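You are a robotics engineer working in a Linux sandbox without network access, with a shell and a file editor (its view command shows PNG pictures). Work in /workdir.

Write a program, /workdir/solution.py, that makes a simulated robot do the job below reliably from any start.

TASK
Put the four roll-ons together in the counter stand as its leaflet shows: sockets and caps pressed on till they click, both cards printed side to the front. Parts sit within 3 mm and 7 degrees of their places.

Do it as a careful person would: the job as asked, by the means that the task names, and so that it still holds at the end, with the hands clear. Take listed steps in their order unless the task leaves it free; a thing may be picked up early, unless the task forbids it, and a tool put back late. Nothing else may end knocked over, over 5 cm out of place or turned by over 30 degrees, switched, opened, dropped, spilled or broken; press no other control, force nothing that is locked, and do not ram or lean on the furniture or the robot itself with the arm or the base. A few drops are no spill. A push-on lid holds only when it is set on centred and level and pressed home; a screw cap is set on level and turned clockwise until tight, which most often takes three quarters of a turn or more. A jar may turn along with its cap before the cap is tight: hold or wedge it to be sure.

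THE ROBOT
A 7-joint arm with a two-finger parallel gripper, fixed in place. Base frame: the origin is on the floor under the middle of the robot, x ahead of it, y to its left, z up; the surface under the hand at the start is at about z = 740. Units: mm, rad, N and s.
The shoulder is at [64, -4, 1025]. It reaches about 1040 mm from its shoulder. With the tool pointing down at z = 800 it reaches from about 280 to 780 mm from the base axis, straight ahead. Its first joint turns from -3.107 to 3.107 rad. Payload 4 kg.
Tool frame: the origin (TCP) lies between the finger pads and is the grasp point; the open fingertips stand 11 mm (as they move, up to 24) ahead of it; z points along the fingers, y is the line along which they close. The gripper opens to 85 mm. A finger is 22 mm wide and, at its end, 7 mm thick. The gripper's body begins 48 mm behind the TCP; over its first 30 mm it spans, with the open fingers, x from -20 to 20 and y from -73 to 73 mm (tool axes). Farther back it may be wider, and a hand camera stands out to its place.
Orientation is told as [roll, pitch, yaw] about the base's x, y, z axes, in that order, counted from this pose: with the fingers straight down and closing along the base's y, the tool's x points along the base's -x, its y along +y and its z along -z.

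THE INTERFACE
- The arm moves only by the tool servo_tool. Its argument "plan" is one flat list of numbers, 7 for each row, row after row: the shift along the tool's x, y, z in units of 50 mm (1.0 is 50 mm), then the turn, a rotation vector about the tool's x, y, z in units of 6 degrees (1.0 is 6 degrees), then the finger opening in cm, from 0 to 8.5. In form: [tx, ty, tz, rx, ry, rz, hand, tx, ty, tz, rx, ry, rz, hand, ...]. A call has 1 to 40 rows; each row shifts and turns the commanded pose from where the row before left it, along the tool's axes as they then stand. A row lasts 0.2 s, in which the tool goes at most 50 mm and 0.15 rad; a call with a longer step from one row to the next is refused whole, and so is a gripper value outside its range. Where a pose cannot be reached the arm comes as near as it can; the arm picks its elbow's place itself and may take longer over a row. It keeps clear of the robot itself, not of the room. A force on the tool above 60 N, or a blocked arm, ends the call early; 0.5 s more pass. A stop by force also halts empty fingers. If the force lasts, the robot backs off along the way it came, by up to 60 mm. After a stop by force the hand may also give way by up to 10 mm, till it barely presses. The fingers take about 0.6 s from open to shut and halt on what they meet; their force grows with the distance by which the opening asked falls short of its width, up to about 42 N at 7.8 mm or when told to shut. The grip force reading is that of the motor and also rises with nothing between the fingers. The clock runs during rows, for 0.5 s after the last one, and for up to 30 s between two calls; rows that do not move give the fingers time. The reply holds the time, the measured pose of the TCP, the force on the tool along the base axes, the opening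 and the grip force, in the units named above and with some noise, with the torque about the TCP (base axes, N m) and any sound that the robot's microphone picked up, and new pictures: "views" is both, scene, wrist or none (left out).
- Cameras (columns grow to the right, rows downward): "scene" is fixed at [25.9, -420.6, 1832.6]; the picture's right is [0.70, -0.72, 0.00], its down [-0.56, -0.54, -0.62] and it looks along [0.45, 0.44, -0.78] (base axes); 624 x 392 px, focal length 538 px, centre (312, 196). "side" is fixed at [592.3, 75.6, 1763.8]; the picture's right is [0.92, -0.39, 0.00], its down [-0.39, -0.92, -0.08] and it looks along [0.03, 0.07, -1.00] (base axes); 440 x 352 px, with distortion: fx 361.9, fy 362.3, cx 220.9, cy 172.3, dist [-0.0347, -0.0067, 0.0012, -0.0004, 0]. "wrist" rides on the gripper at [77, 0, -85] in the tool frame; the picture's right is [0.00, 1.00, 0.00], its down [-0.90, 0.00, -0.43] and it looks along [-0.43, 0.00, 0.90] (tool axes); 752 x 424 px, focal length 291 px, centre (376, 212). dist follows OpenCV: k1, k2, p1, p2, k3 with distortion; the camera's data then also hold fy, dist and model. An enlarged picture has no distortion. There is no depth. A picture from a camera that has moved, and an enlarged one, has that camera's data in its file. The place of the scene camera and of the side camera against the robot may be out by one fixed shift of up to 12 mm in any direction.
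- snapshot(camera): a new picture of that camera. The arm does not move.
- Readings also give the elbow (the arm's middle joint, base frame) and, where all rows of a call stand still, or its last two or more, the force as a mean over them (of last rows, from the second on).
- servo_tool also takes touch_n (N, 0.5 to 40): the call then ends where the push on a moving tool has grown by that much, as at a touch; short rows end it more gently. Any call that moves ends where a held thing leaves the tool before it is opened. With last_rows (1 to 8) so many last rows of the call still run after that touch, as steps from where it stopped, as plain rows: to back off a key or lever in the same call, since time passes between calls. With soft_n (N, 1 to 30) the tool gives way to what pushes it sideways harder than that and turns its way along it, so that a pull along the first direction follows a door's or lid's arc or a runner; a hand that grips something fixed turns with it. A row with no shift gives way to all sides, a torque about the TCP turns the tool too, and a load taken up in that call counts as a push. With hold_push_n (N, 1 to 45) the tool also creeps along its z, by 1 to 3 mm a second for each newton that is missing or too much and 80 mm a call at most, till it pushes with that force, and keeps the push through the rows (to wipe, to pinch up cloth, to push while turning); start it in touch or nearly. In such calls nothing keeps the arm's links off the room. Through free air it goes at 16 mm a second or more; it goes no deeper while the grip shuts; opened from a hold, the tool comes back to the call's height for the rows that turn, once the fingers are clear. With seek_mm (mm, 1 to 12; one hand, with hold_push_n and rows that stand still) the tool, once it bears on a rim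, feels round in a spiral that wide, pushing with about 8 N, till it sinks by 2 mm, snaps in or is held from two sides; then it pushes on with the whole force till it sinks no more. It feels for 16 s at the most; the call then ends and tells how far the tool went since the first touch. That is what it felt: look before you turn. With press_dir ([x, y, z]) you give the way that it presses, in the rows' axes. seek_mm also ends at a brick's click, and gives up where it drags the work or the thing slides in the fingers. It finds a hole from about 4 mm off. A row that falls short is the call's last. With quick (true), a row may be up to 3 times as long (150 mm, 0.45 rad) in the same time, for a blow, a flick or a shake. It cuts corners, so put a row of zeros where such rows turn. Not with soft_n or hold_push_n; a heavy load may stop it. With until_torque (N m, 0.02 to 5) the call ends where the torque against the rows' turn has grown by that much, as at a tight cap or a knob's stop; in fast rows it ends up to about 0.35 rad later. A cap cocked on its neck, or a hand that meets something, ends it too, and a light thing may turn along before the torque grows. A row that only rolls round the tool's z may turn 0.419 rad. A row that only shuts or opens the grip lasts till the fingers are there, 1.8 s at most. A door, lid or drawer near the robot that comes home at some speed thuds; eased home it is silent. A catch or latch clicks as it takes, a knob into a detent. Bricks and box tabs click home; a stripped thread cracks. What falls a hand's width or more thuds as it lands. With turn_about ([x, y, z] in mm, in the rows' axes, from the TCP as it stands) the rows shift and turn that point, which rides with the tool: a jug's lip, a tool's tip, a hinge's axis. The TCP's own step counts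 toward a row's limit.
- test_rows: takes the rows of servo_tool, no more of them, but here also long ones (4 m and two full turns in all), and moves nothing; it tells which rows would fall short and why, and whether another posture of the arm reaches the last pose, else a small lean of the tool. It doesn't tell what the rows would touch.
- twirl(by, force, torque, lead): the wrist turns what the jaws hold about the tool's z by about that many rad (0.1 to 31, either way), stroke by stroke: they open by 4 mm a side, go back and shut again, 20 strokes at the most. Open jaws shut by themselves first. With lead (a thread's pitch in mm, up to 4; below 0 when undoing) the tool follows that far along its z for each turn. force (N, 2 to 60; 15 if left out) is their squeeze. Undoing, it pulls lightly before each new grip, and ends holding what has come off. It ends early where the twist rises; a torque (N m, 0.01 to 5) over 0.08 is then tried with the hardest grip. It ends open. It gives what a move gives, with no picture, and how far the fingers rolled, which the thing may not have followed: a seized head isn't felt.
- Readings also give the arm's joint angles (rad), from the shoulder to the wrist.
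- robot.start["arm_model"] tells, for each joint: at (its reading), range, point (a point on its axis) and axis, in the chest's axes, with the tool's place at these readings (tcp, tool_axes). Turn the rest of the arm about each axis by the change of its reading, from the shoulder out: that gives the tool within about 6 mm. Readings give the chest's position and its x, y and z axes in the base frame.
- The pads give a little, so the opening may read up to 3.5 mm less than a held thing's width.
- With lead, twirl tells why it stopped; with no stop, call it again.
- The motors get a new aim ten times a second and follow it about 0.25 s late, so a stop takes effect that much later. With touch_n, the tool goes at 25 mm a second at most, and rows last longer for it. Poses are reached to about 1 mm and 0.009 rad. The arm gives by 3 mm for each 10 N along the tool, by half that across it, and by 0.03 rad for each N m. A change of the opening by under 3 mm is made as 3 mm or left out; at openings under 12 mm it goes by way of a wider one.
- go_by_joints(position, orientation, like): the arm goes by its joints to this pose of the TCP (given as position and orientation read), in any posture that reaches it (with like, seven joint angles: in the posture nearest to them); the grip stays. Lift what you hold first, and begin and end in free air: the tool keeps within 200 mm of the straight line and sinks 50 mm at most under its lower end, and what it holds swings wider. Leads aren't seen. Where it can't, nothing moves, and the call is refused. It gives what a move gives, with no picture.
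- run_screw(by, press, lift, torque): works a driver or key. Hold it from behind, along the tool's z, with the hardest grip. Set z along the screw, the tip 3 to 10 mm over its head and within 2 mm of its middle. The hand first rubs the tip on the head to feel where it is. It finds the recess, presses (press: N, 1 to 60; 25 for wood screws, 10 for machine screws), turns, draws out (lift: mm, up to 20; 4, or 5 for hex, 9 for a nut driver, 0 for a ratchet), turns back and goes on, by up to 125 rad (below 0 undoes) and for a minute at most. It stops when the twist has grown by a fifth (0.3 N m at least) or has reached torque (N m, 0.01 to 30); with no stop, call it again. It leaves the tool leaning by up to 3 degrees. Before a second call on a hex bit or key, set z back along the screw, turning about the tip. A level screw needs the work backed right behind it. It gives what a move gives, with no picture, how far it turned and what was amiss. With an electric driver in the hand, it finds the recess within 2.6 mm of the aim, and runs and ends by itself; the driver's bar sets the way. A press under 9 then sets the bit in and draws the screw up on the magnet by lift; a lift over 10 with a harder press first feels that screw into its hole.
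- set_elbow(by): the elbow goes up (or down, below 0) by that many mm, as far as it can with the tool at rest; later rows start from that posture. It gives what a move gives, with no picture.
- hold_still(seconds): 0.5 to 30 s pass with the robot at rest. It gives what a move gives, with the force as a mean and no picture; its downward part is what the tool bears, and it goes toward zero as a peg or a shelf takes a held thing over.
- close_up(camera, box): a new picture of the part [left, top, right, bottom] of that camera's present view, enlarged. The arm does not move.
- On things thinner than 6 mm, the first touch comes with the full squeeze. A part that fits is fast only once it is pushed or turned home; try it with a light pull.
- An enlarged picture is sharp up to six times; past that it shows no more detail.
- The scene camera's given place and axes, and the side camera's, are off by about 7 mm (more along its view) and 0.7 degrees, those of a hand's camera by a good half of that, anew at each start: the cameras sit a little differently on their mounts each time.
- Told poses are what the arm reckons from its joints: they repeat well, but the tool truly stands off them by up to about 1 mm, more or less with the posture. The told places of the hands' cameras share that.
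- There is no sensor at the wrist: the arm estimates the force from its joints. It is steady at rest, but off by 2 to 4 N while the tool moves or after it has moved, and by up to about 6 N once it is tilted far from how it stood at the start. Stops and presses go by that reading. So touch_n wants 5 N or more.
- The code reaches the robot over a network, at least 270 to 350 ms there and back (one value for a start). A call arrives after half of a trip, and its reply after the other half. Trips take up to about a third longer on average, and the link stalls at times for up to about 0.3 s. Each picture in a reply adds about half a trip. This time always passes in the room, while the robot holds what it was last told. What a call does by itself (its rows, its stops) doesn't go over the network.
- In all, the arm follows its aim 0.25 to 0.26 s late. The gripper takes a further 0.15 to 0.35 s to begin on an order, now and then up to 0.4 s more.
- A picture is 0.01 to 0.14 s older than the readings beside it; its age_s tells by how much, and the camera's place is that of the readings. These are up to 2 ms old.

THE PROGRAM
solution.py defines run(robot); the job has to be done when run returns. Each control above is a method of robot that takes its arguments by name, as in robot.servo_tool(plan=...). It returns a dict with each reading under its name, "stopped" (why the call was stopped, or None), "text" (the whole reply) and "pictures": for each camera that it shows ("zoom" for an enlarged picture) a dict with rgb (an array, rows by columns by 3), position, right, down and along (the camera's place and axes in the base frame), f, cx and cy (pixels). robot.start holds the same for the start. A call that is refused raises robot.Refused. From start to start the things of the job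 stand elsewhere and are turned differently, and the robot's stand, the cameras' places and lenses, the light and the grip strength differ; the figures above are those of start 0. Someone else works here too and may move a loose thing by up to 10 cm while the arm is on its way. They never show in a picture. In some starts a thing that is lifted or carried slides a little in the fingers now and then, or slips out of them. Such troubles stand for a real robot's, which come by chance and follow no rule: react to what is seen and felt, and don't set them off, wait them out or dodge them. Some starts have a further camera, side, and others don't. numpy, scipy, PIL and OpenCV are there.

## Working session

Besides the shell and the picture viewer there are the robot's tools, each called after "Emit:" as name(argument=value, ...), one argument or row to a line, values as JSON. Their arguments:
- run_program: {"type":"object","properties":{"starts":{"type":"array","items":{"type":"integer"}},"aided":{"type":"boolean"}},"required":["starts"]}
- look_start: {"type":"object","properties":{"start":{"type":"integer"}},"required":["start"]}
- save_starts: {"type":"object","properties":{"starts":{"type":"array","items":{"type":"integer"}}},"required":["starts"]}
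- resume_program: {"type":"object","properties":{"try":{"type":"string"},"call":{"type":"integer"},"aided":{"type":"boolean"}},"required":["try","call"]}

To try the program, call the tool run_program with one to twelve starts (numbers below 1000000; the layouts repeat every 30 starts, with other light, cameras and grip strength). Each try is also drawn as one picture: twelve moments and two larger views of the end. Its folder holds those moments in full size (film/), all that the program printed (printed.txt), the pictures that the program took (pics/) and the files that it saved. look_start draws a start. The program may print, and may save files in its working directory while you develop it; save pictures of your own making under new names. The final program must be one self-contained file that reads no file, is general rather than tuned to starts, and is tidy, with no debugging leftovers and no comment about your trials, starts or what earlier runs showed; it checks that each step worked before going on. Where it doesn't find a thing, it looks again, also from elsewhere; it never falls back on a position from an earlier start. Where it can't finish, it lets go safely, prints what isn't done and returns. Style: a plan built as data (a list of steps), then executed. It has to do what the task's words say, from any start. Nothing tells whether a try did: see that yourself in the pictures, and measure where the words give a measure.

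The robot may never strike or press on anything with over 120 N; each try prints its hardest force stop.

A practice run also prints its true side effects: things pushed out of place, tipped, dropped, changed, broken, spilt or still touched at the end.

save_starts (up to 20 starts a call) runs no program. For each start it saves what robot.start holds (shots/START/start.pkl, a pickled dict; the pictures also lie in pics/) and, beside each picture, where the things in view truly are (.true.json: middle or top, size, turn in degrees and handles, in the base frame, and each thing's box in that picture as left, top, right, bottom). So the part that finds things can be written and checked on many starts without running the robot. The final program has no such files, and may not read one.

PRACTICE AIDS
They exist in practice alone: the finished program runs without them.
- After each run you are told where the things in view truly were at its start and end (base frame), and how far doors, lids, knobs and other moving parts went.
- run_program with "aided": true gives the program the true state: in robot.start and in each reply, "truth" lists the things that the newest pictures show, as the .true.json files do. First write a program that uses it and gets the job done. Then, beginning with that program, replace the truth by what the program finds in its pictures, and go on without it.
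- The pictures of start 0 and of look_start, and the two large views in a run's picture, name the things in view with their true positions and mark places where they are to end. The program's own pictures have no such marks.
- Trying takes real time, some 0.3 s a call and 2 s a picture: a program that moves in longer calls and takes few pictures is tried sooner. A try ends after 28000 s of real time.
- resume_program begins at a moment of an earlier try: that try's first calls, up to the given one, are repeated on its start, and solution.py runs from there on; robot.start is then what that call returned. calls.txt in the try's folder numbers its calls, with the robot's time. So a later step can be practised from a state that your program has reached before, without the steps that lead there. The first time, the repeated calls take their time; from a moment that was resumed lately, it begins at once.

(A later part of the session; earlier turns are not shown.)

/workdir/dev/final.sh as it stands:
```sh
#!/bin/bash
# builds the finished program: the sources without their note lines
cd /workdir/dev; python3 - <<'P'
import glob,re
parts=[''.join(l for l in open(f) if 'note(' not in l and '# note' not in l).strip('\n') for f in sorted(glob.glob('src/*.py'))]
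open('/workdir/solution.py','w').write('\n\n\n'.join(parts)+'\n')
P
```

```bash
cd /workdir/dev; ./final.sh; python3 lint.py; awk 'length>120' ../solution.py; wc ../solution.py; sed -n 1,410p ../solution.py
```

```text
undefined []
unused ['_', 'run']
  local edges {'eye'}
self attrs unknown []
 1797 11239 88284 ../solution.py
"""Puts four roll-ons together in their counter stand, in the order of the leaflet.

make_plan() lists the steps and run() does them one by one. All seeing is done with the camera on the hand:
colours suggest where a part may be, and a model of the part is then fitted to the edges in the pictures.
Each part is measured before it is gripped, in the fingers, and in its seat. A step that goes wrong raises
Trouble and is tried again after a new look round the table.
"""
import copy
import itertools
from collections import namedtuple
from contextlib import suppress
from functools import cached_property, lru_cache, partial

import cv2
import numpy as np
from scipy import ndimage
from scipy.spatial.transform import Rotation


# ---------------------------------------------------------------- frames (4 x 4, mm and rad)

X, Y, Z = np.eye(3)


def frame(position=(0, 0, 0), turn=(0, 0, 0)):
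    """The frame at a position, turned by a rotation vector or matrix."""
    T = np.eye(4)
    turn = np.asarray(turn, float)
    T[:3, :3] = turn if turn.ndim == 2 else cv2.Rodrigues(turn)[0]
    T[:3, 3] = position
    return T


def inverse(T):
    return np.linalg.inv(T)


def apply(T, points):
    return np.asarray(points, float) @ T[:3, :3].T + T[:3, 3]


def shifted(T, by):
    return frame(by) @ T


def raised(T, by):
    return shifted(T, by * Z)


def turn_of(T):
    return Rotation.from_matrix(T[:3, :3]).as_rotvec()


def heading(T):
    return np.arctan2(T[1, 0], T[0, 0])


def tilt_of(T):
    return np.arccos(np.clip(T[2, 2], -1, 1))


def wrap(angle):
    return (angle + np.pi) % (2 * np.pi) - np.pi


def length(v):
    return np.sqrt(np.sum(np.square(v), axis=-1))


def unit(v):
    return v / np.maximum(length(v), 1e-9)[..., None]


def direction(angle):
    return np.stack([np.cos(angle), np.sin(angle), np.zeros_like(angle)], axis=-1)


def degrees(last, step):
    return np.radians(np.arange(-last, last + 1, step))


def along(position, axis):
    """The frame at a position that has this z axis and a level y axis."""
    return frame(position, np.arctan2(axis[1], axis[0]) * Z) @ frame(turn=np.arccos(np.clip(axis[2], -1, 1)) * Y)


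# ---------------------------------------------------------------- solids and their edges
# An edge sample is a row: point, tangent, the way across the edge, and the hue that falls
# off in that way (all zeros where any change of colour will do).

PLAIN = np.zeros(3)
GREEN = np.array([-1.0, 1.0, 0.0])
RED = np.array([1.0, -1.0, 0.0])
WHITE = np.array([-0.5, 0.0, 0.7])
YELLOW = np.array([0.25, 0.25, -0.5])
BRIGHT = np.array([0.2, 0.2, 0.2])


def samples(points, tangent, across, hue):
    return np.hstack([np.broadcast_to(a, points.shape) for a in (points, tangent, across, hue)])


def segment(a, b, across, hue=PLAIN, step=4.0):
    a, b = np.asarray(a, float), np.asarray(b, float)
    n = max(2, int(length(b - a) / step))
    points = a + (b - a) * ((np.arange(n) + 0.5) / n)[:, None]
    return samples(points, unit(b - a), across, hue)


def ring(centre, radius, hue=PLAIN, across=None, step=2.0):
    out = direction(np.linspace(0, 2 * np.pi, max(12, int(2 * np.pi * radius / step)), False))
    return samples(np.asarray(centre) + radius * out, np.cross(Z, out),
                   out if across is None else across, hue)


def carried(edges, T):
    turned = (edges[:, :9].reshape(-1, 3, 3) @ T[:3, :3].T).reshape(-1, 9)
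    return np.hstack([turned[:, :3] + T[:3, 3], turned[:, 3:], edges[:, 9:]])


def clip_rays(start, way, low, high):
    """The stretch of start + t * way, 0 < t < 1, that lies between the bounds."""
    way = np.where(np.abs(way) < 1e-9, 1e-9, way)
    a, b = (low - start) / way, (high - start) / way
    return np.maximum(np.minimum(a, b).max(1), 0), np.minimum(np.maximum(a, b).min(1), 1)


class Box:
    def __init__(self, xs, ys, zs):
        self.low, self.high = np.sort(np.array([xs, ys, zs], float), axis=1).T

    def distance(self, points):
        q = np.maximum(self.low - points, points - self.high)
        return length(np.maximum(q, 0)) + np.minimum(q.max(-1), 0)

    def hides(self, points, eye, margin):
        enter, leave = clip_rays(points, eye - points, self.low - margin, self.high + margin)
        return enter < leave

    def surface(self, step):
        axes = [np.linspace(a, b, 1 + int(np.ceil((b - a) / step)))
                for a, b in zip(self.low, self.high)]
        grid = np.stack(np.meshgrid(*axes), -1).reshape(-1, 3)
        return grid[self.distance(grid) > -1e-6]

    def edges(self, eye, hue, creases=False, step=4.0):
        """The outline as seen from the eye, and with creases the edges inside it."""
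        found, bounds = [], {-1: self.low, 1: self.high}
        for (i, j), si, sj in itertools.product(((0, 1), (1, 2), (2, 0)), (-1, 1), (-1, 1)):
            facing = sum(int(s * (eye[k] - bounds[s][k]) > 0) for k, s in ((i, si), (j, sj)))
            if facing == 1 or (facing == 2 and creases):
                ends, across = np.array([self.low, self.high]), np.zeros(3)
                ends[:, i], ends[:, j], across[i], across[j] = bounds[si][i], bounds[sj][j], si, sj
                found.append(segment(*ends, across, hue if facing == 1 else PLAIN, step))
        return np.vstack(found)


class Round:
    """A convex solid turned about z from a profile of (radius, height), foot first."""

    def __init__(self, profile, at=(0, 0, 0)):
        self.profile, self.at = np.array(profile, float), np.array(at, float)
        self.radius, self.low, self.high = self.profile[:, 0].max(), profile[0][1], profile[-1][1]

    def distance(self, points):
        p = points - self.at
        q = np.stack([length(p[..., :2]) - self.radius,
                      np.maximum(self.low - p[..., 2], p[..., 2] - self.high)], -1)
        return length(np.maximum(q, 0)) + np.minimum(q.max(-1), 0)

    def hides(self, points, eye, margin):
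        start, way = points - self.at, eye - points
        enter, leave = clip_rays(start[:, 2:], way[:, 2:], self.low - margin, self.high + margin)
        t = -np.sum(start[:, :2] * way[:, :2], 1) / np.maximum(np.sum(way[:, :2] ** 2, 1), 1e-9)
        nearest = start + np.clip(t, enter, leave)[:, None] * way
        return (enter < leave) & (length(nearest[:, :2]) < self.radius + margin)

    def surface(self, step):
        return np.vstack([ring(self.at + z * Z, self.radius, step=step)[:, :3] for z in
                          np.linspace(self.low, self.high, 2 + int((self.high - self.low) / step))])

    def edges(self, eye, hue, ends=(True, True), step=2.0):
        """The outline as seen from the eye; ends tells whether foot and top count."""
        eye, found = eye - self.at, []
        rise = unit(np.diff(self.profile, axis=0))
        normals = np.vstack([[0, -1], rise[:, ::-1] * [1, -1], [0, 1]])
        for k, (r, z) in enumerate(self.profile):
            if (k == 0 and not ends[0]) or (k == len(rise) and not ends[1]):
                continue
            rim = ring(z * Z, r, hue, step=step)
            below, above = (n[0] * rim[:, 6:9] + n[1] * Z for n in normals[k:k + 2])
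            rim[:, 6:9] = below + above
            sight = eye - rim[:, :3]
            found.append(rim[np.sum(below * sight, 1) * np.sum(above * sight, 1) < 0])
        for (r0, z0), (r1, z1), (nr, nz) in zip(self.profile, self.profile[1:], normals[1:]):
            cosine = (nr * r0 + nz * (z0 - eye[2])) / max(nr * length(eye[:2]), 1e-9)
            if abs(cosine) < 1:
                for out in direction(np.arctan2(eye[1], eye[0]) + np.arccos(cosine) * np.array([-1, 1])):
                    found.append(segment(r0 * out + z0 * Z, r1 * out + z1 * Z, nr * out + nz * Z, hue, step))
        found = np.vstack(found + [np.zeros((0, 12))])
        found[:, :3] += self.at
        return found


def near_side(rim, eye):
    """The samples of a ring round the z axis that lie on the wall facing the eye."""
    return rim[np.sum(unit(rim[:, :3] * [1, 1, 0]) * unit(eye - rim[:, :3]), 1) > 0.2]


# ---------------------------------------------------------------- the parts

class Shape:
    """A part's form in its own frame: the origin under its middle, z up.

    It is searched for by its paint, which fills its outline (half length, half width) at a level;
    its coat is the paint round its middle.
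    """
    solids = screens = ()
    turned = flat = False
    coat = 'white'

    @cached_property
    def surface(self):
        return np.vstack([solid.surface(10) for solid in self.solids])


class Stand(Shape):
    """x runs along the row of wells and y to the back."""
    name, paint, level, outline, count = 'stand', 'wood', 16, (128, 56), 1
    deck, height = 16.0, 32.0
    screens = (Box((-127.2, 127.2), (-55.5, 55.5), (3, deck)), Box((-128, 128), (34, 56), (deck, 32)),
               Box((-45, 45), (-56, -36), (deck, 26)))
    pegs = tuple(Round([(4, 16), (4, 25), (2, 28)], (x, 0, 0)) for x in (-114, 114))
    solids = screens + pegs

    def edges(self, eye):
        found = [self.screens[0].edges(eye, RED)] + [p.edges(eye, PLAIN, (False, False)) for p in self.pegs]
        for block, half in zip(self.screens[1:], (90.5, 30.75)):
            top, y = block.high[2], (block.low[1] + block.high[1]) / 2
            edges = block.edges(eye, PLAIN, True)
            found.append(edges[edges[:, 2] > top - 0.01])
            found += [segment((s * half, y - 1.5, top - 1.2), (s * half, y + 1.5, top - 1.2), s * X, -BRIGHT, 0.5)
                      for s in (-1, 1)]
        return np.vstack(found)


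class Deck(Stand):
    """The stand's bare outline against the table, which no other edge can be taken for."""

    def edges(self, eye):
        return np.vstack([block.edges(eye, RED) for block in self.screens])


class Plate(Shape):
    name, paint, level, outline, count = 'plate', 'green', 10, (126, 27), 1
    wells, height, coat = (-81, -27, 27, 81), 16.0, paint
    solids = screens = (Box((-125.6, 125.6), (-26.7, 26.7), (2, height)),)

    def edges(self, eye):
        holes = [(x, 19.15) for x in self.wells] + [(-114, 4.3), (114, 4.3)]
        return np.vstack([self.solids[0].edges(eye, GREEN)] + [ring((x, 0, self.height), r, -GREEN) for x, r in holes])


class Bottle(Shape):
    name, paint, level, outline, count = 'bottle', 'dark', 56, (15, 15), 4
    turned, height, radius = True, 64.0, 18.6
    foot, label = Round([(17.4, 0), (radius, 2), (radius, 18.8)]), Round([(radius, 18.8), (radius, 46.8)])
    shoulder = Round([(radius, 46.8), (radius, 50), (15, 53)])
    collar, neck = Round([(15, 53), (15, 57)]), Round([(15, 57), (15, 63.6)])
    solids = (Round([(radius, 0), (radius, 51)]), Round([(15, 51), (15, height)]))

    def edges(self, eye):
        found = [near_side(ring(z * Z, self.radius, hue, way * Z, 1.5), eye)
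                 for z, hue, way in ((18.8, GREEN, -1), (22.8, BRIGHT, -1), (42.8, BRIGHT, 1), (46.8, GREEN, 1))]
        shoulder = self.shoulder.edges(eye, -BRIGHT, (False, False), 1.5)
        neck = self.neck.edges(eye, -BRIGHT, (False, True), 1.5)
        found += [self.label.edges(eye, PLAIN, (False, False)),
                  shoulder[~self.solids[1].hides(shoulder[:, :3], eye, 0.3)],
                  neck[~self.solids[0].hides(neck[:, :3], 2 * neck[:, :3] - eye, -0.7)]]
        if eye[2] > self.height:
            found.append(ring(63.9 * Z, 13.5, -BRIGHT))
        if eye[2] < self.height + 0.7 * length(eye[:2]):
            found += [self.foot.edges(eye, PLAIN, (True, False)), self.collar.edges(eye, PLAIN, (False, False), 1)]
        return np.vstack(found)


class Socket(Shape):
    name, paint, level, outline, count = 'socket', 'white', 13, (14, 14), 4
    turned, height, radius = True, 20.0, 15.35
    cup = Round([(13.6, 5.6), (radius, 8), (radius, 18.2), (14.42, height)])
    solids = (cup, Round([(13, 0), (13, 6)]))

    def edges(self, eye):
        if eye[2] > self.height:
            rims = [ring(self.height * Z, radius, hue, step=1.5) for radius, hue in ((14.42, BRIGHT), (13.32, -BRIGHT))]
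            return np.vstack([self.cup.edges(eye, WHITE, (False, False), 1.5), *rims])
        return np.vstack([self.cup.edges(eye, PLAIN, (False, True), 1.5), ring(0 * Z, 12.2, step=1.5),
                          near_side(ring(8 * Z, self.radius, step=1.5), eye)])


class Ball(Shape):
    name, paint, level, outline, count = 'ball', 'white', 14, (12, 12), 4
    turned, height, radius = True, 25.0, 12.5
    solids = (Round([(radius, 0), (radius, height)]),)

    def edges(self, eye):
        middle = self.radius * Z
        away, w = length(eye - middle), unit(eye - middle)
        u = unit(np.cross(w, X + 0.1 * Y))
        sine = self.radius / away
        outline = ring(self.radius * sine * Z, self.radius * np.sqrt(1 - sine ** 2), WHITE, step=1.0)
        return carried(outline, frame(middle, np.array([u, np.cross(w, u), w]).T))


class Cap(Shape):
    name, paint, level, outline, count = 'cap', 'orange', 20, (18, 18), 4
    turned, height, radius, coat = True, 39.5, 18.2, paint
    solids = (Round([(radius, 0.6), (radius, 35.3), (17.33, height)]),)

    def edges(self, eye):
        top, mouth = near_side(ring(self.height * Z, 17.33, step=1.5), eye), ring(0.6 * Z, 16.3, -BRIGHT, step=1.5)
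        return np.vstack([self.solids[0].edges(eye, RED, step=1.5), top if eye[2] > 0 else mouth])


class Card(Shape):
    """Upright, x along its foot and the print facing -y."""
    count, flat = 1, True

    def __init__(self, name, paint, hue, half, height):
        self.name, self.paint, self.hue, self.half, self.height = name, paint, hue, half, height
        self.level, self.outline = 19 + height / 2, (half, 3)
        self.solids = (Box((-half, half), (-1.4, 1.4), (0, height)),)

    def edges(self, eye):
        """The outline; the short edges across the card count more, as they alone place it when seen edge on."""
        edges = self.solids[0].edges(eye, self.hue, True, self.half / 30)
        return np.repeat(edges, np.where(edges[:, 4] != 0, 3, edges[:, 9:].any(1)), axis=0)


class Racked(Shape):
    """A card whose foot is hidden in the card rack."""
    screens = (Box((-300, 300), (-10, 10), (-8, 23)),)

    def __init__(self, card):
        self.edges = card.edges


class Pads(Shape):
    """The pads of the open fingers, in the tool's frame."""
    lines = (((11, 49.3, -23), (11, 49.3, 4), Y, PLAIN), ((11, 44.2, -23), (11, 44.2, 4), Y, -BRIGHT),
             ((-11, 42.7, -23), (-11, 42.7, 2), -Y, -BRIGHT), ((-4, 42.7, 11), (4, 42.7, 11), -Y, -BRIGHT),
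             ((9, 45, 10.35), (9, 49, 10.35), Z, PLAIN), ((11, 45, -26.5), (11, 49, -26.5), Z, -BRIGHT))

    def edges(self, eye):
        return np.vstack([segment(a * flip, b * flip, across * flip, hue, 0.8)
                          for flip in np.array([(1, 1, 1), (1, -1, 1)]) for a, b, across, hue in self.lines])


STAND, PLATE, BOTTLE, SOCKET, BALL, CAP = Stand(), Plate(), Bottle(), Socket(), Ball(), Cap()
HEADER, TICKET = Card('header card', 'green', GREEN, 90, 125), Card('ticket', 'yellow', YELLOW, 30, 40)


# ---------------------------------------------------------------- the hand

WIDE_OPEN = 85


def knuckle(opening):
    """Where a finger's link meets the finger, as the tool's y and z."""
    return np.array([opening / 2 + 7.5, np.sqrt(57.5 ** 2 - (opening / 2 - 5.7) ** 2) - 77.5])


def fingertip(opening):
    """How far the fingertips stand ahead of the TCP."""
    return knuckle(opening)[1] + 44.5


def finger_solids(opening):
    """The fingers and their links as (solid, pose) pairs in the tool's frame."""
    gap, joint, tip = opening / 2, knuckle(opening), fingertip(opening)
    swing = 0.8 * (1 - opening / WIDE_OPEN)
    crank = np.array([30.6, -83.5]) + 31.7 * direction(swing - 0.12)[:2]
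    heel = joint + (18, -6.5)
    links = (((13.2, -77.5), joint, 19), (joint, heel, 14), (heel, crank, 14), ((30.6, -83.5), crank, 14))
    found = []
    for side in (np.eye(4), frame(turn=np.pi * Z)):
        for solid in (Box((-11, 11), (gap, gap + 7.5), (tip - 38, tip)),
                      Box((-8, 8), (gap + 7.5, gap + 14), (tip - 38, tip - 10))):
            found.append((solid, side))
        for a, b, half in links:
            way = np.subtract(b, a)
            found.append((Box((-half, half), (-4, length(way) + 4), (-6.5, 6.5)),
                          side @ frame((0, *a), np.arctan2(way[1], way[0]) * X)))
    return found + [(Box((-15, 15), (-26, 26), (-102, -52)), np.eye(4))]


# The gripper's body, the wrist, the camera with its stalk, and the housings on both sides.
HAND_BODY = np.vstack([solid.surface(13) for solid in (
    Round([(39, -255), (39, -102)]), Round([(66, -350), (66, -255)]),
    Box((62, 101), (-18, 18), (-119, -80)), Box((36, 62), (-8, 8), (-128, -100)),
    Box((34, 79), (-47, 47), (-167, -136)), Box((-55, -30), (-19, 19), (-124, -82)))])


@lru_cache(None)
def hand_points(opening):
    """Points all over the hand, in the tool's frame."""
    return np.vstack([apply(pose, solid.surface(13)) for solid, pose in finger_solids(opening)] + [HAND_BODY])


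# ---------------------------------------------------------------- pictures
```

```bash
cd /workdir/dev; sed -n 410,800p ../solution.py
```

```text
# ---------------------------------------------------------------- pictures

FOCUS, PICTURE = 291, np.array([752, 424])
CAMERA_IN_TOOL = frame((76.9, 0, -84.1), np.array([[0, 1, 0], [-0.9027, 0, -0.4303], [-0.4303, 0, 0.9027]]).T)


class Camera:
    """What is learnt about a camera: how it truly sits, and how the table looks to it."""

    def __init__(self):
        self.mount = np.eye(4)
        self.table_colour = np.array([180.0, 150.0, 105.0])


def table_colour(rgb):
    """The commonest light tan in a picture."""
    pixels = rgb[::3, ::3].reshape(-1, 3).astype(float)
    pixels = pixels[pixels.min(1) > 40]
    tints = np.log(pixels[:, [0, 2]] / pixels[:, 1:2])
    tint = np.array([0.19, -0.35])
    for width in (0.2, 0.12, 0.08, 0.05, 0.05):
        near = length((tints - tint) * [1.5, 1]) < width
        tint = np.median(tints[near], axis=0) if near.any() else tint
    return np.median(pixels[near], axis=0)


def sort_colours(colours):
    """A mask for each paint that occurs on the table."""
    light = colours.mean(2) + 0.02
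    red = (colours[..., 0] - colours[..., 1]) / light
    blue = (colours[..., 2] - colours[..., :2].mean(2)) / light
    table = (np.abs(red) < 0.1) & (np.abs(blue) < 0.14) & (light > 0.3)
    light = light / (np.median(light[table]) if table.mean() > 0.05 else 1)
    warm = (red > 0.17) & (red > -0.4 * blue)
    orange = warm & (light > 0.35) & (light + red - blue > 1.45)
    return {'table': table,
            'white': (blue > 0.17) & (np.abs(red + 0.1) < 0.1) & (light > 0.6),
            'orange': orange,
            'wood': warm & (light > 0.15) & ~orange,
            'green': (red < -0.3) & (blue < 0.5) & (light > 0.15),
            'yellow': (blue < -0.5) & (red > -0.15) & ~warm & (light > 0.35),
            'dark': (light < 0.36) & (red > -0.25)}


class View:
    """One picture, with colours scaled so that the table is grey."""

    def __init__(self, picture, camera, opening=None):
        axes = np.array([picture['right'], picture['down'], picture['along']]).T
        self.told = frame(picture['position'], Rotation.from_matrix(axes).as_matrix())
        self.camera, self.rgb, self.f = camera, picture['rgb'], picture['f']
        self.centre = np.array([picture['cx'], picture['cy']]) - 0.5
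        self.size = np.array(self.rgb.shape[1::-1])
        self.tool = self.told @ inverse(CAMERA_IN_TOOL)
        self.hand = [] if opening is None else [(s, self.tool @ T) for s, T in finger_solids(opening)]

    @property
    def pose(self):
        return self.told @ self.camera.mount

    @cached_property
    def colours(self):
        return cv2.GaussianBlur((self.rgb / self.camera.table_colour).astype(np.float32), (0, 0), 0.6)

    @cached_property
    def free(self):
        """True where the fingers do not block the view."""
        mask = np.ones(self.rgb.shape[:2], np.uint8)
        for solid, pose in self.hand:
            corners = self.project(apply(pose, solid.surface(100)))
            cv2.fillConvexPoly(mask, cv2.convexHull(np.clip(corners, -1e4, 1e4).astype(np.int32)), 0)
        return cv2.erode(mask, np.ones((9, 9))) > 0

    @cached_property
    def paints(self):
        return {name: mask & self.free for name, mask in sort_colours(self.colours).items()}

    def without(self, solids):
        """The same picture with these (solid, pose) pairs blanked out like the fingers."""
        other = copy.copy(self)
        other.hand = self.hand + solids
        for derived in ('free', 'paints'):
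            vars(other).pop(derived, None)
        return other

    def pixels(self, local):
        return self.centre + self.f * local[..., :2] / np.maximum(local[..., 2:], 1e-3)

    def project(self, points):
        return self.pixels(apply(inverse(self.pose), points))

    def shows(self, pixels, border=0):
        return np.all((pixels >= border) & (pixels <= self.size - 1 - border), axis=-1)

    def rays(self, pixels):
        flat = (pixels - self.centre) / self.f
        return np.concatenate([flat, np.ones(flat.shape[:-1] + (1,))], -1) @ self.pose[:3, :3].T

    def on_level(self, pixels, z):
        rays, eye = self.rays(pixels), self.pose[:3, 3]
        return eye + rays * ((z - eye[2]) / np.minimum(rays[..., 2], -1e-3))[..., None]


def read(image, pixels):
    """The image's values at a 2D array of pixels; 0 outside it."""
    at = np.clip(pixels, -1e4, 1e4).astype(np.float32)
    return cv2.remap(image.astype(np.float32, copy=False), at[..., 0], at[..., 1], cv2.INTER_LINEAR)


def hidden(points, eye, solids, margin):
    """Which points lie behind one of the (solid, pose) pairs."""
    out = np.zeros(len(points), bool)
    for solid, pose in solids:
        back = inverse(pose)
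        out |= solid.hides(apply(back, points), apply(back, eye), margin)
    return out


# ---------------------------------------------------------------- fitting shapes to edges

Sighting = namedtuple('Sighting', 'view camera shape pose blockers')
Match = namedtuple('Match', 'points normals targets scale weight')


def match_edges(sighting, reach):
    """Looks across each visible model edge, up to reach mm, for its edge in the picture."""
    view, camera, shape, pose, blockers = sighting
    eye = apply(inverse(pose), camera[:3, 3])
    edges = shape.edges(eye)
    lifted = edges[:, :3] + 4 * unit(eye - edges[:, :3])
    seen = ~hidden(lifted, eye, [(s, np.eye(4)) for s in shape.screens], -0.3)
    seen &= ~hidden(apply(pose, lifted), camera[:3, 3], blockers, 0.6)
    local = inverse(camera) @ pose
    seen &= view.shows(view.pixels(apply(local, edges[:, :3])), 4)
    points, tangent, across, hue = np.split(edges[seen], 4, axis=1)
    if not len(points):
        return Match(points, np.zeros((0, 2)), np.zeros((0, 2)), np.zeros(0), np.zeros(0))
    at, ahead, beside = (view.pixels(apply(local, points + 0.2 * d)) for d in (0, tangent, across))
    runs = unit(ahead - at)
    normals = runs[:, ::-1] * [1, -1]
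    normals *= np.where(np.sum(normals * (beside - at), 1) < 0, -1, 1)[:, None]
    scale = view.f / apply(local, points)[:, 2]
    span = max(reach * np.median(scale), 2.0)
    step = max(0.5, span / 16)
    offsets = step * np.arange(-int(span / step) - 4, int(span / step) + 5)
    lines = at[:, None] + offsets[:, None] * normals[:, None]
    profile = sum(read(view.colours, lines + k * runs[:, None]) for k in (-1.5, 0, 1.5)) / 3
    fall = -4 * ndimage.gaussian_filter1d(profile, 1.3, axis=1, order=1)
    strength = np.where(hue.any(1)[:, None], np.sum(fall * hue[:, None], 2), 0.4 * length(fall))
    strength /= np.sqrt(np.maximum(profile.mean((1, 2)), 0.2))[:, None]
    left, mid, right = strength[:, 2:-4], strength[:, 3:-3], strength[:, 4:-2]
    peak = (mid >= left) & (mid > right) & (mid > 0.025) & view.shows(lines[:, 3:-3], 2)
    best = np.argmax(peak * np.sqrt(np.abs(mid)) / (1 + (offsets[3:-3] / span) ** 2), axis=1)
    left, mid, right, peak = (a[np.arange(len(best)), best] for a in (left, mid, right, peak))
    offset = offsets[3:-3][best] + step * 0.5 * (right - left) / np.maximum(2 * mid - left - right, 1e-6)
    return Match(points, normals, at + (peak * offset)[:, None] * normals, scale, peak * np.clip(mid / 0.1, 0, 1))


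def misses(sighting, match):
    """How far, in mm, the model's edges are from those found in the picture."""
    at = sighting.view.pixels(apply(inverse(sighting.camera) @ sighting.pose, match.points))
    return np.sum((at - match.targets) * match.normals, 1) / match.scale


def align(sightings, spread, reaches, start=0):
    """Finds the numbers x, each about as large as its spread, with which sightings(x) fit.

    Returns x and, for each sighting, how many edge samples fit and how many were in view.
    """
    spread = np.asarray(spread, float)
    x, free = start + np.zeros(len(spread)), np.flatnonzero(spread)
    for reach in reaches:
        matches = [match_edges(s, reach) for s in sightings(x)]
        weight = np.concatenate([m.weight for m in matches])
        noise = np.maximum(reach / 4, 0.3 / np.concatenate([m.scale for m in matches]))

        def errors(x):
            return np.concatenate([misses(s, m) for s, m in zip(sightings(x), matches)]) / noise

        now = errors(x)
        slope = np.array([errors(x + 0.01 * spread * (np.arange(len(x)) == k)) - now for k in free]).T / 0.01
        move = np.zeros(len(free))
        for _ in range(8):
            trust = 0.25 * weight / (1 + (now + slope @ move) ** 2)
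            move = -np.linalg.solve((slope.T * trust) @ slope + np.eye(len(free)),
                                    (slope.T * trust) @ now + x[free] / spread[free])
        x[free] += move * spread[free]
    counts = [(np.sum((m.weight > 0) & (np.abs(misses(s, m)) < np.maximum(reach / 2, 0.8 / m.scale))), len(m.weight))
              for s, m in zip(sightings(x), matches)]
    return x, np.array(counts)


# seen: how many samples of the model's edges were in view; share: how many of them lie on an edge in the picture.
Fit = namedtuple('Fit', 'pose share seen')
SLIDE_AND_TURN = (10, 10, 0, 0, 0, 0.2)


def fit(shape, pose, views, spread, reaches=(5, 3, 1.5, 0.8), blockers=(), about=None):
    """Moves a shape until its edges fit the views, along and about its own axes or the given ones."""
    about = pose if about is None else about
    rest = inverse(about) @ pose

    def sightings(x):
        moved = about @ frame(x[:3], x[3:]) @ rest
        return [Sighting(v, v.pose, shape, moved, v.hand + list(blockers)) for v in views]

    x, counts = align(sightings, spread, reaches)
    good, seen = counts.sum(0)
    return Fit(sightings(x)[0].pose, good / max(seen, 1), seen)


def best_of(fits):
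    return max(fits, key=lambda f: f.share)


def calibrate(camera, place, views):
    """Finds how the hand camera sits, from the finger pads and the stand seen from all round.

    Returns the fit of the stand, whose place is given roughly and either way round.
    """
    def sightings(x, shape=None, stand=None):
        mount = camera.mount @ frame(x[:3], x[3:6])
        found = [Sighting(v, v.told @ mount, Pads(), v.tool, []) for v in views[:3]]
        return found + [Sighting(v, v.told @ frame(sway) @ mount, shape, stand @ frame(x[6:9], x[9] * Z), v.hand)
                        for v, sway in zip(views, x[10:].reshape(-1, 3))]

    x, _ = align(sightings, [4] * 3 + [0.004] * 3, (8, 5, 3, 2, 1, 0.5))
    camera.mount = camera.mount @ frame(x[:3], x[3:6])
    spread, results = [2] * 3 + [0.01] * 3 + [8, 8, 2, 0.1] + [0.4] * 3 * len(views), []
    for stand in (place, place @ frame(turn=np.pi * Z)):
        x, _ = align(lambda x: sightings(x, Deck(), stand), spread, (16, 12, 8, 5, 3))
        x, counts = align(lambda x: sightings(x, STAND, stand), spread, (3, 2, 1.5, 1, 0.6), x)
        good, seen = counts[3:].sum(0)
        results.append((Fit(stand @ frame(x[6:9], x[9] * Z), good / max(seen, 1), seen), frame(x[:3], x[3:6])))
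    found, correction = max(results, key=lambda r: r[0].share)
    camera.mount = camera.mount @ correction
    return found


# ---------------------------------------------------------------- finding things on the table

CELL = 4.0
RACK_HEIGHT = 31.0
UNSEEN = 320.0  # the height that stands for a spot whose top has not been seen
COLLISION = 1000  # the risk of a pose in which the hand would touch something
GRID = np.stack(np.meshgrid(np.arange(120, 1120, CELL), np.arange(-720, 720, CELL), [0.0], indexing='ij'), -1)[:, :, 0]


def evidence(views, paint, z, excuse):
    """For each cell of the grid at height z, the share of the views in which it has the paint.

    A view in which something else is in the way is excused by that much.
    """
    painted = seen = 0
    for view in views:
        pixels = view.project(GRID + z * Z)
        found, bare, free = (read(mask, pixels) for mask in (view.paints[paint], view.paints['table'], view.free))
        painted, seen = painted + found, seen + excuse * (found + bare) + (1 - excuse) * free
    return painted / np.maximum(seen, 1.3)


@lru_cache(None)
def stencil(outline, turned, angle):
    """Weights that reward paint within an outline and penalise paint just outside it."""
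    size = int((length(np.array(outline)) + 24) / CELL)
    offsets = CELL * np.moveaxis(np.mgrid[-size:size + 1, -size:size + 1, :1], 0, -1)[:, :, 0]
    local = np.abs(apply(frame(turn=-angle * Z), offsets))[..., :2]
    outside = length(local) - outline[0] if turned else (local - outline).max(-1)
    inner, outer = outside < 0, (outside > 8) & (outside < 20)
    return (inner / inner.sum() - outer / outer.sum()).astype(np.float32)


def candidates(shape, views, level, wanted=1.0, height=None, excuse=0.6):
    """The likeliest places of a shape by its paint, as (score, pose); wanted weighs the cells."""
    paint = evidence(views, shape.paint, level + (height or shape.level), excuse * shape.turned)
    angles = [0.0] if shape.turned else np.radians(np.arange(0, 180, 4))
    scores = np.array([cv2.filter2D(paint, -1, stencil(shape.outline, shape.turned, a)) for a in angles])
    best, found = wanted * scores.max(0), []
    while best.max() > 0.2 and len(found) < 7 * shape.count - 2:
        cell = np.unravel_index(best.argmax(), best.shape)
        found.append((best[cell], frame(GRID[cell] + level * Z, angles[scores[:, cell[0], cell[1]].argmax()] * Z)))
        best[length(GRID - GRID[cell]) < max(24, shape.outline[0] / 2)] = 0
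    return found


class Thing:
    """A part at a pose in the base frame."""

    def __init__(self, shape, pose):
        self.shape, self.pose = shape, pose

    @property
    def solids(self):
        return [(solid, self.pose) for solid in self.shape.solids]

    @property
    def middle(self):
        return apply(self.pose, self.shape.height / 2 * Z)

    @property
    def size(self):
        return length(np.array([*self.shape.outline, self.shape.height / 2]))

    @property
    def upright(self):
        return not self.shape.turned or tilt_of(self.pose) < 0.3

    def distance(self, points):
        local = apply(inverse(self.pose), points)
        return np.min([solid.distance(local) for solid in self.shape.solids], axis=0)


def showing(shape, place, views):
    """The views in which nothing stands in front of a round part at this place."""
    points = apply(place, ring(shape.level * Z, 0.6 * shape.outline[0])[:, :3])
    return [v for v in views if read(v.paints[shape.paint] | v.paints['table'], v.project(points)[None]).mean() > 0.4]


def identify(shape, place, views, blockers):
    """The best fit of a shape that stands upright near a place that its paint suggests."""
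    if shape.flat:
        starts = [fit(Racked(shape), place @ frame((x, 0, 8)), views, (20, 20, 0, 0.03, 0, 0.3),
                      shape.half / np.array([3, 4.5, 7, 11])).pose for x in (0, -shape.half / 3, shape.half / 3)]
        starts = [frame(start[:3, 3], heading(start) * Z) for start in starts]
        return best_of(fit(Racked(shape), s, views, (5, 5, 0, 0.03, 0, 0.1), (5, 3, 1.5), blockers) for s in starts)
    if shape.turned:
        views = showing(shape, place, views) or views
    spread = (10, 10, 5 * (shape is BALL), 0, 0, 0.2 * (not shape.turned))
    return fit(shape, place, views, spread, (8, 5, 3, 1.5), blockers)


def painted_middle(spot, paint, views):
    """The middle of the largest body over a spot on the table that has this paint in every view."""
    cells = spot + np.moveaxis(np.mgrid[-36:37:3, -36:37:3, 2:110:3], 0, -1)
    flat = cells.reshape(len(cells), -1, 3)
    painted = sum(read(v.paints[paint], v.project(flat)) for v in views).reshape(cells.shape[:3])
    weight = ndimage.gaussian_filter(painted, 3) * (1 - length((cells - spot)[..., :2]) / 150)
    body = ndimage.label(weight > 0.75 * weight.max())[0]
    return cells[body == body.flat[weight.argmax()]].mean(0)


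def holds_ball(socket, views):
    """A ball is in part as bright as the socket's rim, where an empty socket is darker all over."""
    def light(view, radii):
        points = np.vstack([ring(SOCKET.height * Z, radius)[:, :3] for radius in radii])
        return read(view.colours, view.project(apply(socket, points))[None]).mean(2)
    ratios = [np.percentile(light(view, (3, 6, 9)), 90) / max(np.median(light(view, (13.9,))), 0.01) for view in views]
    return np.median(ratios) > 0.93


def merit(found):
    """Ranks fits in which more or less of the model is in view."""
    return (found.share - 0.3) * found.seen ** 0.25


def print_side(card, views, blockers):
    """Above 0 where the print is on the side that the card's pose has it, below 0 where it is not."""
    shape, votes = card.shape, 0
    xs, zs = np.linspace(4 - shape.half, shape.half - 4, 100), np.linspace(25, shape.height - 3, 40)
    face = np.stack(np.meshgrid(xs, 0, zs), -1)
    for view in views:
        eye = view.pose[:3, 3]
        facing = -unit(eye - card.middle) @ card.pose[:3, 1]
        points = apply(card.pose, face.reshape(-1, 3) - 1.4 * np.sign(facing) * Y)
        pixels = view.project(points)[None]
        seen = (read(view.free, pixels)[0] > 0.9) & ~hidden(points, eye, blockers, 2)
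        if abs(facing) > 0.25 and seen.mean() > 0.25:
            tints = unit(read(view.colours, pixels)[0][seen])
            printed = np.mean(length(tints - np.median(tints, axis=0)) > 0.12)
            votes += facing * (1 if printed > 0.025 else -1)
    return votes


def crowding(gaps, wish, softness):
    """The cost of the gaps that each pose leaves, where wish mm would be comfortable."""
    return (np.maximum(wish - gaps.min(1), 0) / softness) ** 2


class Bench:
    """What is known of the table.

    loose: the parts still to be set in; built: the stand and what is on it, by name; edges: how far the table
    goes to the left, the back and the right; clutter: how high anything else may stand on each cell;
    foreign: the cells that other things took up from the start.
    """
    cells, sides = GRID[::2, ::2], np.array([Y, X, -Y])

    def __init__(self):
        self.level, self.loose, self.built, self.foreign = 740.0, [], {}, None
        self.extents, self.clutter = [], np.full(self.cells.shape[:2], UNSEEN)
```

```bash
cd /workdir/dev; sed -n 800,1150p ../solution.py
```

```text
    def things(self, *without):
        return [t for t in self.loose + list(self.built.values()) if t not in without]

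    def blockers(self, *without):
        return [solid for thing in self.things(*without) for solid in thing.solids]

    def stacked(self, pose):
        """The round parts that stand on one axis with this place."""
        return [t for t in self.things() if t.shape.turned and length((t.pose - pose)[:2, 3]) < 9]

    def on_stand(self, thing):
        return self.built['stand'].distance(thing.middle * [1, 1, 0] + (self.level + 10) * Z) < 15

    def lacks(self, shape):
        return sum(thing.shape is shape for thing in self.things()) < shape.count

    def carve(self, view):
        """Wherever the table shows, nothing stands in the line of sight."""
        patches = ndimage.label(cv2.erode(cv2.medianBlur(np.uint8(view.paints['table']), 3), np.ones((5, 5))))[0]
        areas = np.bincount(patches.ravel(), patches.ravel() > 0)
        table = (areas > max(areas.max() / 5, 4000))[patches].astype(np.float32)
        for z in np.arange(0, min(UNSEEN, view.pose[2, 3] - self.level - 50), 10):
            free = read(table, view.project(self.cells + (self.level + z) * Z)) > 0.5
            self.clutter[free] = np.minimum(self.clutter[free], z)
        bare = view.on_level(np.argwhere(table)[:, ::-1], self.level)
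        self.extents.append((bare[length(bare - view.pose[:3, 3]) < 650] @ self.sides.T).max(0, initial=0))
        self.edges = np.array([np.percentile(e[e > e.max() - 40], 70) for e in np.transpose(self.extents)])
        self.account_for(self.things())

    def account_for(self, things):
        """What stands where these parts are is no clutter."""
        for thing in things:
            berth, height = (50, RACK_HEIGHT) if thing.shape.flat and thing in self.loose else (16, 0)
            near = thing.distance(self.cells + thing.middle[2] * Z) < berth
            self.clutter[near] = np.minimum(self.clutter[near], height)
        vars(self).pop('room', None)

    @property
    def top(self):
        """Which cells of the fine grid are on the table."""
        return (self.from_walls(GRID) > 10) & (GRID[..., 0] > self.cells[self.clutter == 0, 0].min() + 20)

    @property
    def middle(self):
        return np.array([480, (self.edges[0] - 400) / 2, self.level])

    def from_walls(self, points):
        """The distance from the walls that may rise just behind the table's edges."""
        return (self.edges + 8 - points @ self.sides.T).min(-1)

    @cached_property
    def room(self):
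        """The distance to the clutter from each point of a grid over the table; negative within it."""
        heights = np.where(self.clutter < UNSEEN, self.clutter, np.inf)
        solid = np.where(self.from_walls(self.cells) < 25, 0, heights)[..., None] > 2 * CELL * np.arange(60) + CELL
        return 2 * CELL * np.where(solid, 0.5 - ndimage.distance_transform_edt(solid),
                                   ndimage.distance_transform_edt(~solid) - 0.5)

    def from_clutter(self, points):
        cells = np.moveaxis((points - self.cells[0, 0] - self.level * Z) / (2 * CELL), -1, 0)
        return ndimage.map_coordinates(self.room, cells, order=1, mode='nearest')

    def risk(self, poses, points, without=()):
        """For each pose, how badly the points carried by it crowd what is on the table.

        The elbow swings out to the side that the wrist leans to, so the walls need room behind the wrist.
        """
        points, behind = (np.array([apply(pose, p) for pose in poses]) for p in (points, [-520 * Z]))
        risk = crowding(self.from_clutter(points), 14, 6)
        firm = [(points[..., 2] - self.level, 7, 2), (self.from_walls(points), 14, 4), (self.from_walls(behind), 14, 4)]
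        for thing in self.things(*without):
            near = length(points - thing.middle) < thing.size + 25
            if near.any():
                firm.append((np.full(near.shape, np.inf), 14, 4))
                firm[-1][0][near] = thing.distance(points[near])
        return risk + sum(crowding(gaps, *ease) + COLLISION * (gaps.min(1) < 1) for gaps, *ease in firm)

    def openness(self, target, eye):
        """1 where nothing stands between a spot and the eye, less otherwise."""
        line = np.linspace(target + 45 * unit(eye - target), eye, 30)
        others = [solid for t in self.things() if t.distance(target) > 5 for solid in t.solids]
        blocked = self.from_clutter(line).min() < 0 or hidden(target[None], eye, others, 5)[0]
        return 0.2 if blocked else 1

    def free_spots(self, *without):
        """Places on the table with room round them, near and far and on either side; the roomiest first."""
        found = []
        for x, y in itertools.product((-110, 20, 130, 240), (-280, 0)):
            spots = self.middle + np.mgrid[x:x + 61:15, y:y + 281:20, :1].reshape(3, -1).T
            around = self.from_clutter(spots[:, None] + ring(10 * Z, 40, step=20)[:, :3]).min(1) + 40
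            apart = [thing.distance(spots) for thing in self.things(*without)]
            room = np.min([around, self.from_walls(spots) / 2, *apart], axis=0)
            found.append((room.max(), spots[room.argmax()]))
        found.sort(key=lambda f: -f[0])
        return [spot for room, spot in found if room >= min(50, found[0][0])]

    def move_stand(self, pose):
        """Enters a new place of the stand for it and for all that is built on it."""
        move = pose @ inverse(self.built['stand'].pose)
        for thing in self.built.values():
            thing.pose = move @ thing.pose

    def follow_stand(self, views):
        """Finds the stand again, with all that is built on it."""
        stand = self.built['stand']
        load = [(solid, inverse(stand.pose) @ pose) for solid, pose in self.blockers(stand, *self.loose)]
        places = [p @ frame(turn=a * Z) for _, p in candidates(STAND, views, self.level) for a in (0, np.pi)]
        starts = [stand.pose] + [fit(Deck(), p, views, SLIDE_AND_TURN, (16, 10, 6, 3)).pose for p in places]
        found = best_of(fit(STAND, start, views, SLIDE_AND_TURN, (3, 1.5, 0.8), [(s, start @ T) for s, T in load])
                        for start in starts)
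        if found.share > 0.6:
            self.move_stand(found.pose)

    def confirms(self, thing, views):
        """Whether a loose part still stands where it is thought to be."""
        found = identify(thing.shape, thing.pose, views, self.blockers(thing, *self.stacked(thing.pose)))
        return found.share > 0.35 and length((found.pose - thing.pose)[:3, 3]) < 6

    def take_stock(self, shapes, views):
        """Looks anew for the loose parts of these shapes, checks the places of the others, and maps the clutter."""
        self.loose = [t for t in self.loose if (self.on_stand(t) if t.shape in shapes else self.confirms(t, views))]
        self.search(shapes, views)
        self.extents, self.clutter[:] = [], UNSEEN
        for view in views:
            self.carve(view)
        if self.foreign is None:
            self.foreign = cv2.resize(self.clutter, GRID.shape[1::-1]) > RACK_HEIGHT

    def unexplained(self, shape, views):
        """The views without the known parts that could be taken for this shape."""
        alike = [t for t in self.things() if t.shape.turned and t.shape.coat == shape.coat]
        return [view.without([solid for thing in alike for solid in thing.solids]) for view in views]

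    def strays(self, shape, views, near):
        """The spots whose paint may be that of a part gone astray near a point, the likeliest first."""
        views = self.unexplained(shape, views)
        wanted = self.top * (1 - 0.5 * self.foreign) / (1 + length((GRID - near)[..., :2]) / 600)
        looks = [(shape, shape.level + z) for z in (0, STAND.height)]
        looks += [(BALL if shape is BOTTLE else shape, z) for z in (12, 24, 40, 60, 85)]
        found = [(score, place[:3, 3] + (z - 24 * (look is BOTTLE)) * Z) for look, z in looks
                 for score, place in candidates(look, views, self.level, wanted, z, 0.2)]
        points = []
        for score, point in sorted(found, key=lambda f: -f[0]):
            if len(points) < 5 and all(length((point - other)[:2]) > 30 for other in points):
                points.append(point)
        return points

    def guesses(self, shape, point, views):
        """Lists of poses for the middle of a part near a point: the likely ones, then others on all sides."""
        if not shape.turned:
            yield [raised(place, z) for z in (8, 24, 40, 56) for _, place in
                   candidates(shape, views, self.level, length((GRID - point)[..., :2]) < 60, z)]
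            return
        middle = painted_middle(point * [1, 1, 0] + self.level * Z, shape.coat, views)
        plumb, level = ([Z], []) if shape is BALL else ([Z, -Z], direction(degrees(180, 30)[1:]))
        standing = [identify(shape, frame(p * [1, 1, 0] + (self.level + z) * Z), views, []).pose
                    for p in (point, middle) for z in (0, STAND.height)]
        yield ([raised(pose, shape.height / 2) for pose in standing]
               + [along(p, way) for p in (point, middle) for way in plumb]
               + [along(middle, np.cos(up) * way + np.sin(up) * Z) for up in degrees(50, 50) for way in level])
        asides = shape.radius * direction(degrees(180, 60)[1:])
        yield [along(middle + aside, way) for aside in asides for way in (*plumb, *level)]

    def examine(self, shape, point, views):
        """Enters the part of this shape that lies near a point in whatever way; returns a list of what it entered."""
        views, centre = self.unexplained(shape, views), frame(shape.height / 2 * Z)
        tilt = 0 if shape is BALL else 0.3
        spread = np.array([10, 10, 8, tilt, tilt, 0.2 * (not shape.turned)])
        reaches = (14, 8, 5, 3, 2) if shape is BOTTLE else (8, 5, 3, 2)
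        for starts in self.guesses(shape, point, views):
            rough = [fit(shape, start @ inverse(centre), views, spread, reaches, about=start) for start in starts]
            fine = [fit(shape, found.pose, views, 0.4 * spread, (3, 2, 1.2, 0.8), about=found.pose @ centre)
                    for found in sorted(rough, key=merit)[-8:]]
            best = max((f for f in fine if f.seen > 60), key=merit, default=None)
            if best and merit(best) > 0.95:
                pose = best.pose
                if tilt_of(pose) < 0.05:
                    pose = frame(pose[:3, 3], heading(pose) * Z)
                    pose[2, 3] = max(pose[2, 3], self.level)
                self.loose.append(Thing(shape, along(pose[:3, 3], pose[:3, 2]) if shape.turned else pose))
                self.account_for(self.loose[-1:])
                return self.loose[-1:]
        return []

    def search(self, shapes, views):
        """Finds the loose parts of these shapes that stand upright, the large and plain ones first."""
        for paint in ('green', 'yellow', 'dark', 'orange', 'white'):
            found = []
            for shape in [s for s in shapes if s.paint == paint and self.lacks(s)]:
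                for score, place in candidates(shape, views, self.level, self.top):
                    best = identify(shape, place, views, self.blockers())
                    if best.share > 0.45 and best.seen > 40:
                        found.append((score * best.share * min(best.seen, 200) ** 0.5, Thing(shape, best.pose)))
            for _, thing in sorted(found, key=lambda f: -f[0]):
                spot = thing.middle * [1, 1, 0] + (self.level + 12) * Z
                if self.lacks(thing.shape) and all(t.distance(spot) > 5 for t in self.things()):
                    self.loose.append(thing)


# ---------------------------------------------------------------- the arm

SHOULDER = np.array([60.0, 0, 1025])
UPPER_ARM, FOREARM, HAND = 420.8, 314.4, 309.5
DOWN = frame(turn=np.pi * Y)


def tool_frame(position, spin, lean=(0, 0)):
    """The tool spun about the vertical, then leant so that the fingers point along lean."""
    return frame(position, (lean[1], -lean[0], 0)) @ frame(turn=spin * Z) @ DOWN


def bearing(point):
    """The direction of a point from the shoulder, seen from above."""
    return np.arctan2(point[1] - SHOULDER[1], point[0] - SHOULDER[0])


def attitude(T, roll=0.0):
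    """Position, spin and lean of a tool frame, with the spin nearest to that roll of the wrist."""
    lean = np.arccos(np.clip(-T[2, 2], -1, 1)) * unit(T[:2, 2])
    spin = heading(frame(turn=(-lean[1], lean[0], 0)) @ T @ DOWN)
    near = bearing(T[:3, 3]) + roll - np.pi
    return np.array([*T[:3, 3], near + wrap(spin - near), *lean])


def reachable(T, margin=1.0):
    """Whether the arm, elbow up, has this pose well away from its limits and singular postures."""
    wrist = T[:3, 3] - HAND * T[:3, 2] - SHOULDER
    span = length(wrist)
    if not 243 + 22 * margin < span < 734 - 10 * margin:
        return False
    upper, fore = (np.arcsin(wrist[2] / span) + way * np.arccos((a ** 2 + span ** 2 - b ** 2) / (2 * a * span))
                   for way, a, b in ((1, UPPER_ARM, FOREARM), (-1, FOREARM, UPPER_ARM)))
    out = unit(wrist * [1, 1, 0])
    x, y, z = (np.cos(fore) * out + np.sin(fore) * Z) @ T[:3, :3]
    bend = (np.sin(fore) * out - np.cos(fore) * Z) @ T[:3, 2] + 0.6 * abs(np.cross(Z, out) @ T[:3, 2])
    roll = max(abs(np.arctan2(y, x)), abs(attitude(T)[3] - bearing(T[:3, 3]) + np.pi))
    return (np.cos(upper) > 0.1 * margin and bend > 0.22 * margin
            and np.arccos(z) < 2.04 - 0.1 * margin and roll < 3.1 - 0.3 * margin)


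def between(start, goals, step, roll=0.0):
    """Tool frames through the goals, at most step mm and 0.13 rad apart."""
    start, poses = attitude(start, roll), []
    for end in map(attitude, goals):
        count = int(np.ceil(max(length((end - start)[:3]) / step, length((end - start)[3:]) / 0.13, 1e-6)))
        poses += [tool_frame(at[:3], at[3], at[4:]) for at in np.linspace(start, end, count + 1)[1:]]
        start = end
    return poses


class Arm:
    """Moves the tool between frames and keeps the newest readings.

    Rows count from the commanded pose, which is never told: aim is the estimate of it.
    """

    def __init__(self, robot):
        self.robot, self.camera, self.heard = robot, Camera(), []
        self.take(robot.start)
        self.aim, self.opening = self.pose, min(WIDE_OPEN, self.width)

    def take(self, reply):
        turn = Rotation.from_euler('xyz', reply['orientation']).as_matrix()
        self.pose = frame(reply['position'], turn) @ DOWN
        self.width, self.joints, self.elbow = reply['width'], reply['joint angles'], np.array(reply['elbow'])
        self.roll = self.joints[6]
        self.heard += [reply['heard']] if reply.get('heard') else []
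        self.stopped = reply['stopped']

    def send(self, poses, rest, **options):
        """Runs through the poses and rests; tells whether the tool stands at the last one."""
        poses = [self.aim] + poses
        poses += poses[-1:] * rest
        for first in range(0, len(poses) - 1, 40):
            rows = [inverse(a) @ b for a, b in zip(poses[first:first + 40], poses[first + 1:])]
            plan = [[*row[:3, 3] / 50, *turn_of(row) / np.radians(6), self.opening / 10] for row in rows]
            self.take(self.robot.servo_tool(plan=np.ravel(plan).tolist(), **options))
            error = inverse(poses[first + len(rows)]) @ self.pose
            if self.stopped or length(error[:3, 3]) > 10:
                break
        error = inverse(poses[-1]) @ self.pose
        turned, there = length(turn_of(error)) < 0.02, length(error[:3, 3]) < 2
        if turned and there and not self.stopped:
            self.aim = poses[-1] @ frame(0.25 * error[:3, 3], 0.25 * turn_of(error))
            return True
        self.aim = frame(self.pose[:3, 3], (poses[-1] if turned else self.pose)[:3, :3])
        return False

    def move(self, *goals, step=40, rest=2, **options):
        """Goes through the goals, making up once for falling short; tells whether it got there without a stop."""
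        poses = between(self.aim, goals, step, self.roll)
        if self.send(poses, rest, **options):
            return True
        if self.stopped and not (self.opening and 'left the tool' in self.stopped):
            return False
        errors = [inverse(pose) @ self.pose for pose in poses]
        reached = np.argmin([length(error[:3, 3]) + 100 * length(turn_of(error)) for error in errors])
        return self.send(between(self.aim, poses[reached + 1:] or poses[-1:], step, self.roll), rest, **options)

    def open_to(self, opening):
        self.opening, aim = float(np.clip(opening, 0, WIDE_OPEN)), self.aim
        self.send([], 1)
        self.aim = aim

    def raise_elbow(self):
        """Brings the elbow back on top where it has drifted to a side."""
        if abs((self.elbow - SHOULDER) @ np.cross(Z, direction(bearing(apply(self.pose, -HAND * Z))))) > 50:
            self.take(self.robot.set_elbow(by=400))
            self.aim = self.pose

    def unwind(self):
        """Takes the plain posture for the present pose, if the joints are wound against each other."""
        if max(abs(self.joints[2]), abs(self.joints[4])) > 0.9:
            turn = Rotation.from_matrix((self.pose @ DOWN)[:3, :3]).as_euler('xyz')
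            self.take(self.robot.go_by_joints(position=self.pose[:3, 3].tolist(), orientation=turn.tolist(),
                                              like=[0, 0.3, 0, 1.6, 0, 0.8, 0]))
            self.aim = self.pose

    def clicked(self):
        return any(word in sound for sound in self.heard for word in ('snap', 'click'))

    def press(self, forces):
        """Presses down with each force in turn until it clicks, then backs off.

        The arm creeps outward under load, so the push is aimed a little inward.
        """
        way = unit(-Z - 0.25 * direction(bearing(self.pose[:3, 3])))
        for force in forces:
            if not self.clicked():
                self.send([], 4, hold_push_n=force, press_dir=(way @ self.aim[:3, :3]).tolist())
        self.move(shifted(self.aim, -35 * way), step=12)

    def view(self, around=None, radius=0):
        """A picture from the hand; with a point, an enlarged one of what lies within radius of it."""
        if around is None:
            return View(self.robot.snapshot(camera='wrist')['pictures']['wrist'], self.camera, self.width)
        x, y, z = apply(inverse(self.pose @ CAMERA_IN_TOOL @ self.camera.mount), around)
        scale = FOCUS / max(z, 1)
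        half = PICTURE / 2 * np.clip(2 * scale * radius / PICTURE[1], 1 / 6, 1)
        middle = np.clip(PICTURE / 2 + scale * np.array([x, y]), half, PICTURE - half)
        box = np.round([*middle - half, *middle + half]).astype(int).tolist()
        return View(self.robot.close_up(camera='wrist', box=box)['pictures']['zoom'], self.camera, self.width)


# ---------------------------------------------------------------- the plan

# width: between the pads; pinch: height of the grip on the part; lowest: height of the fingertips.
Hold = namedtuple('Hold', 'width pinch lowest')

# holds: the best first; depth: how far it goes into its seat; slack: how far above home it may seem to rest;
```

```bash
cd /workdir; grep -n "note\|truth\|open(\|pickle\|os\." solution.py; md5sum solution.py; cp solution.py dev/final_040.py; cp -r dev/src dev/src_040
```

```text
292f3c9b0c8fca1be3f337250a8c0ca9  solution.py
```

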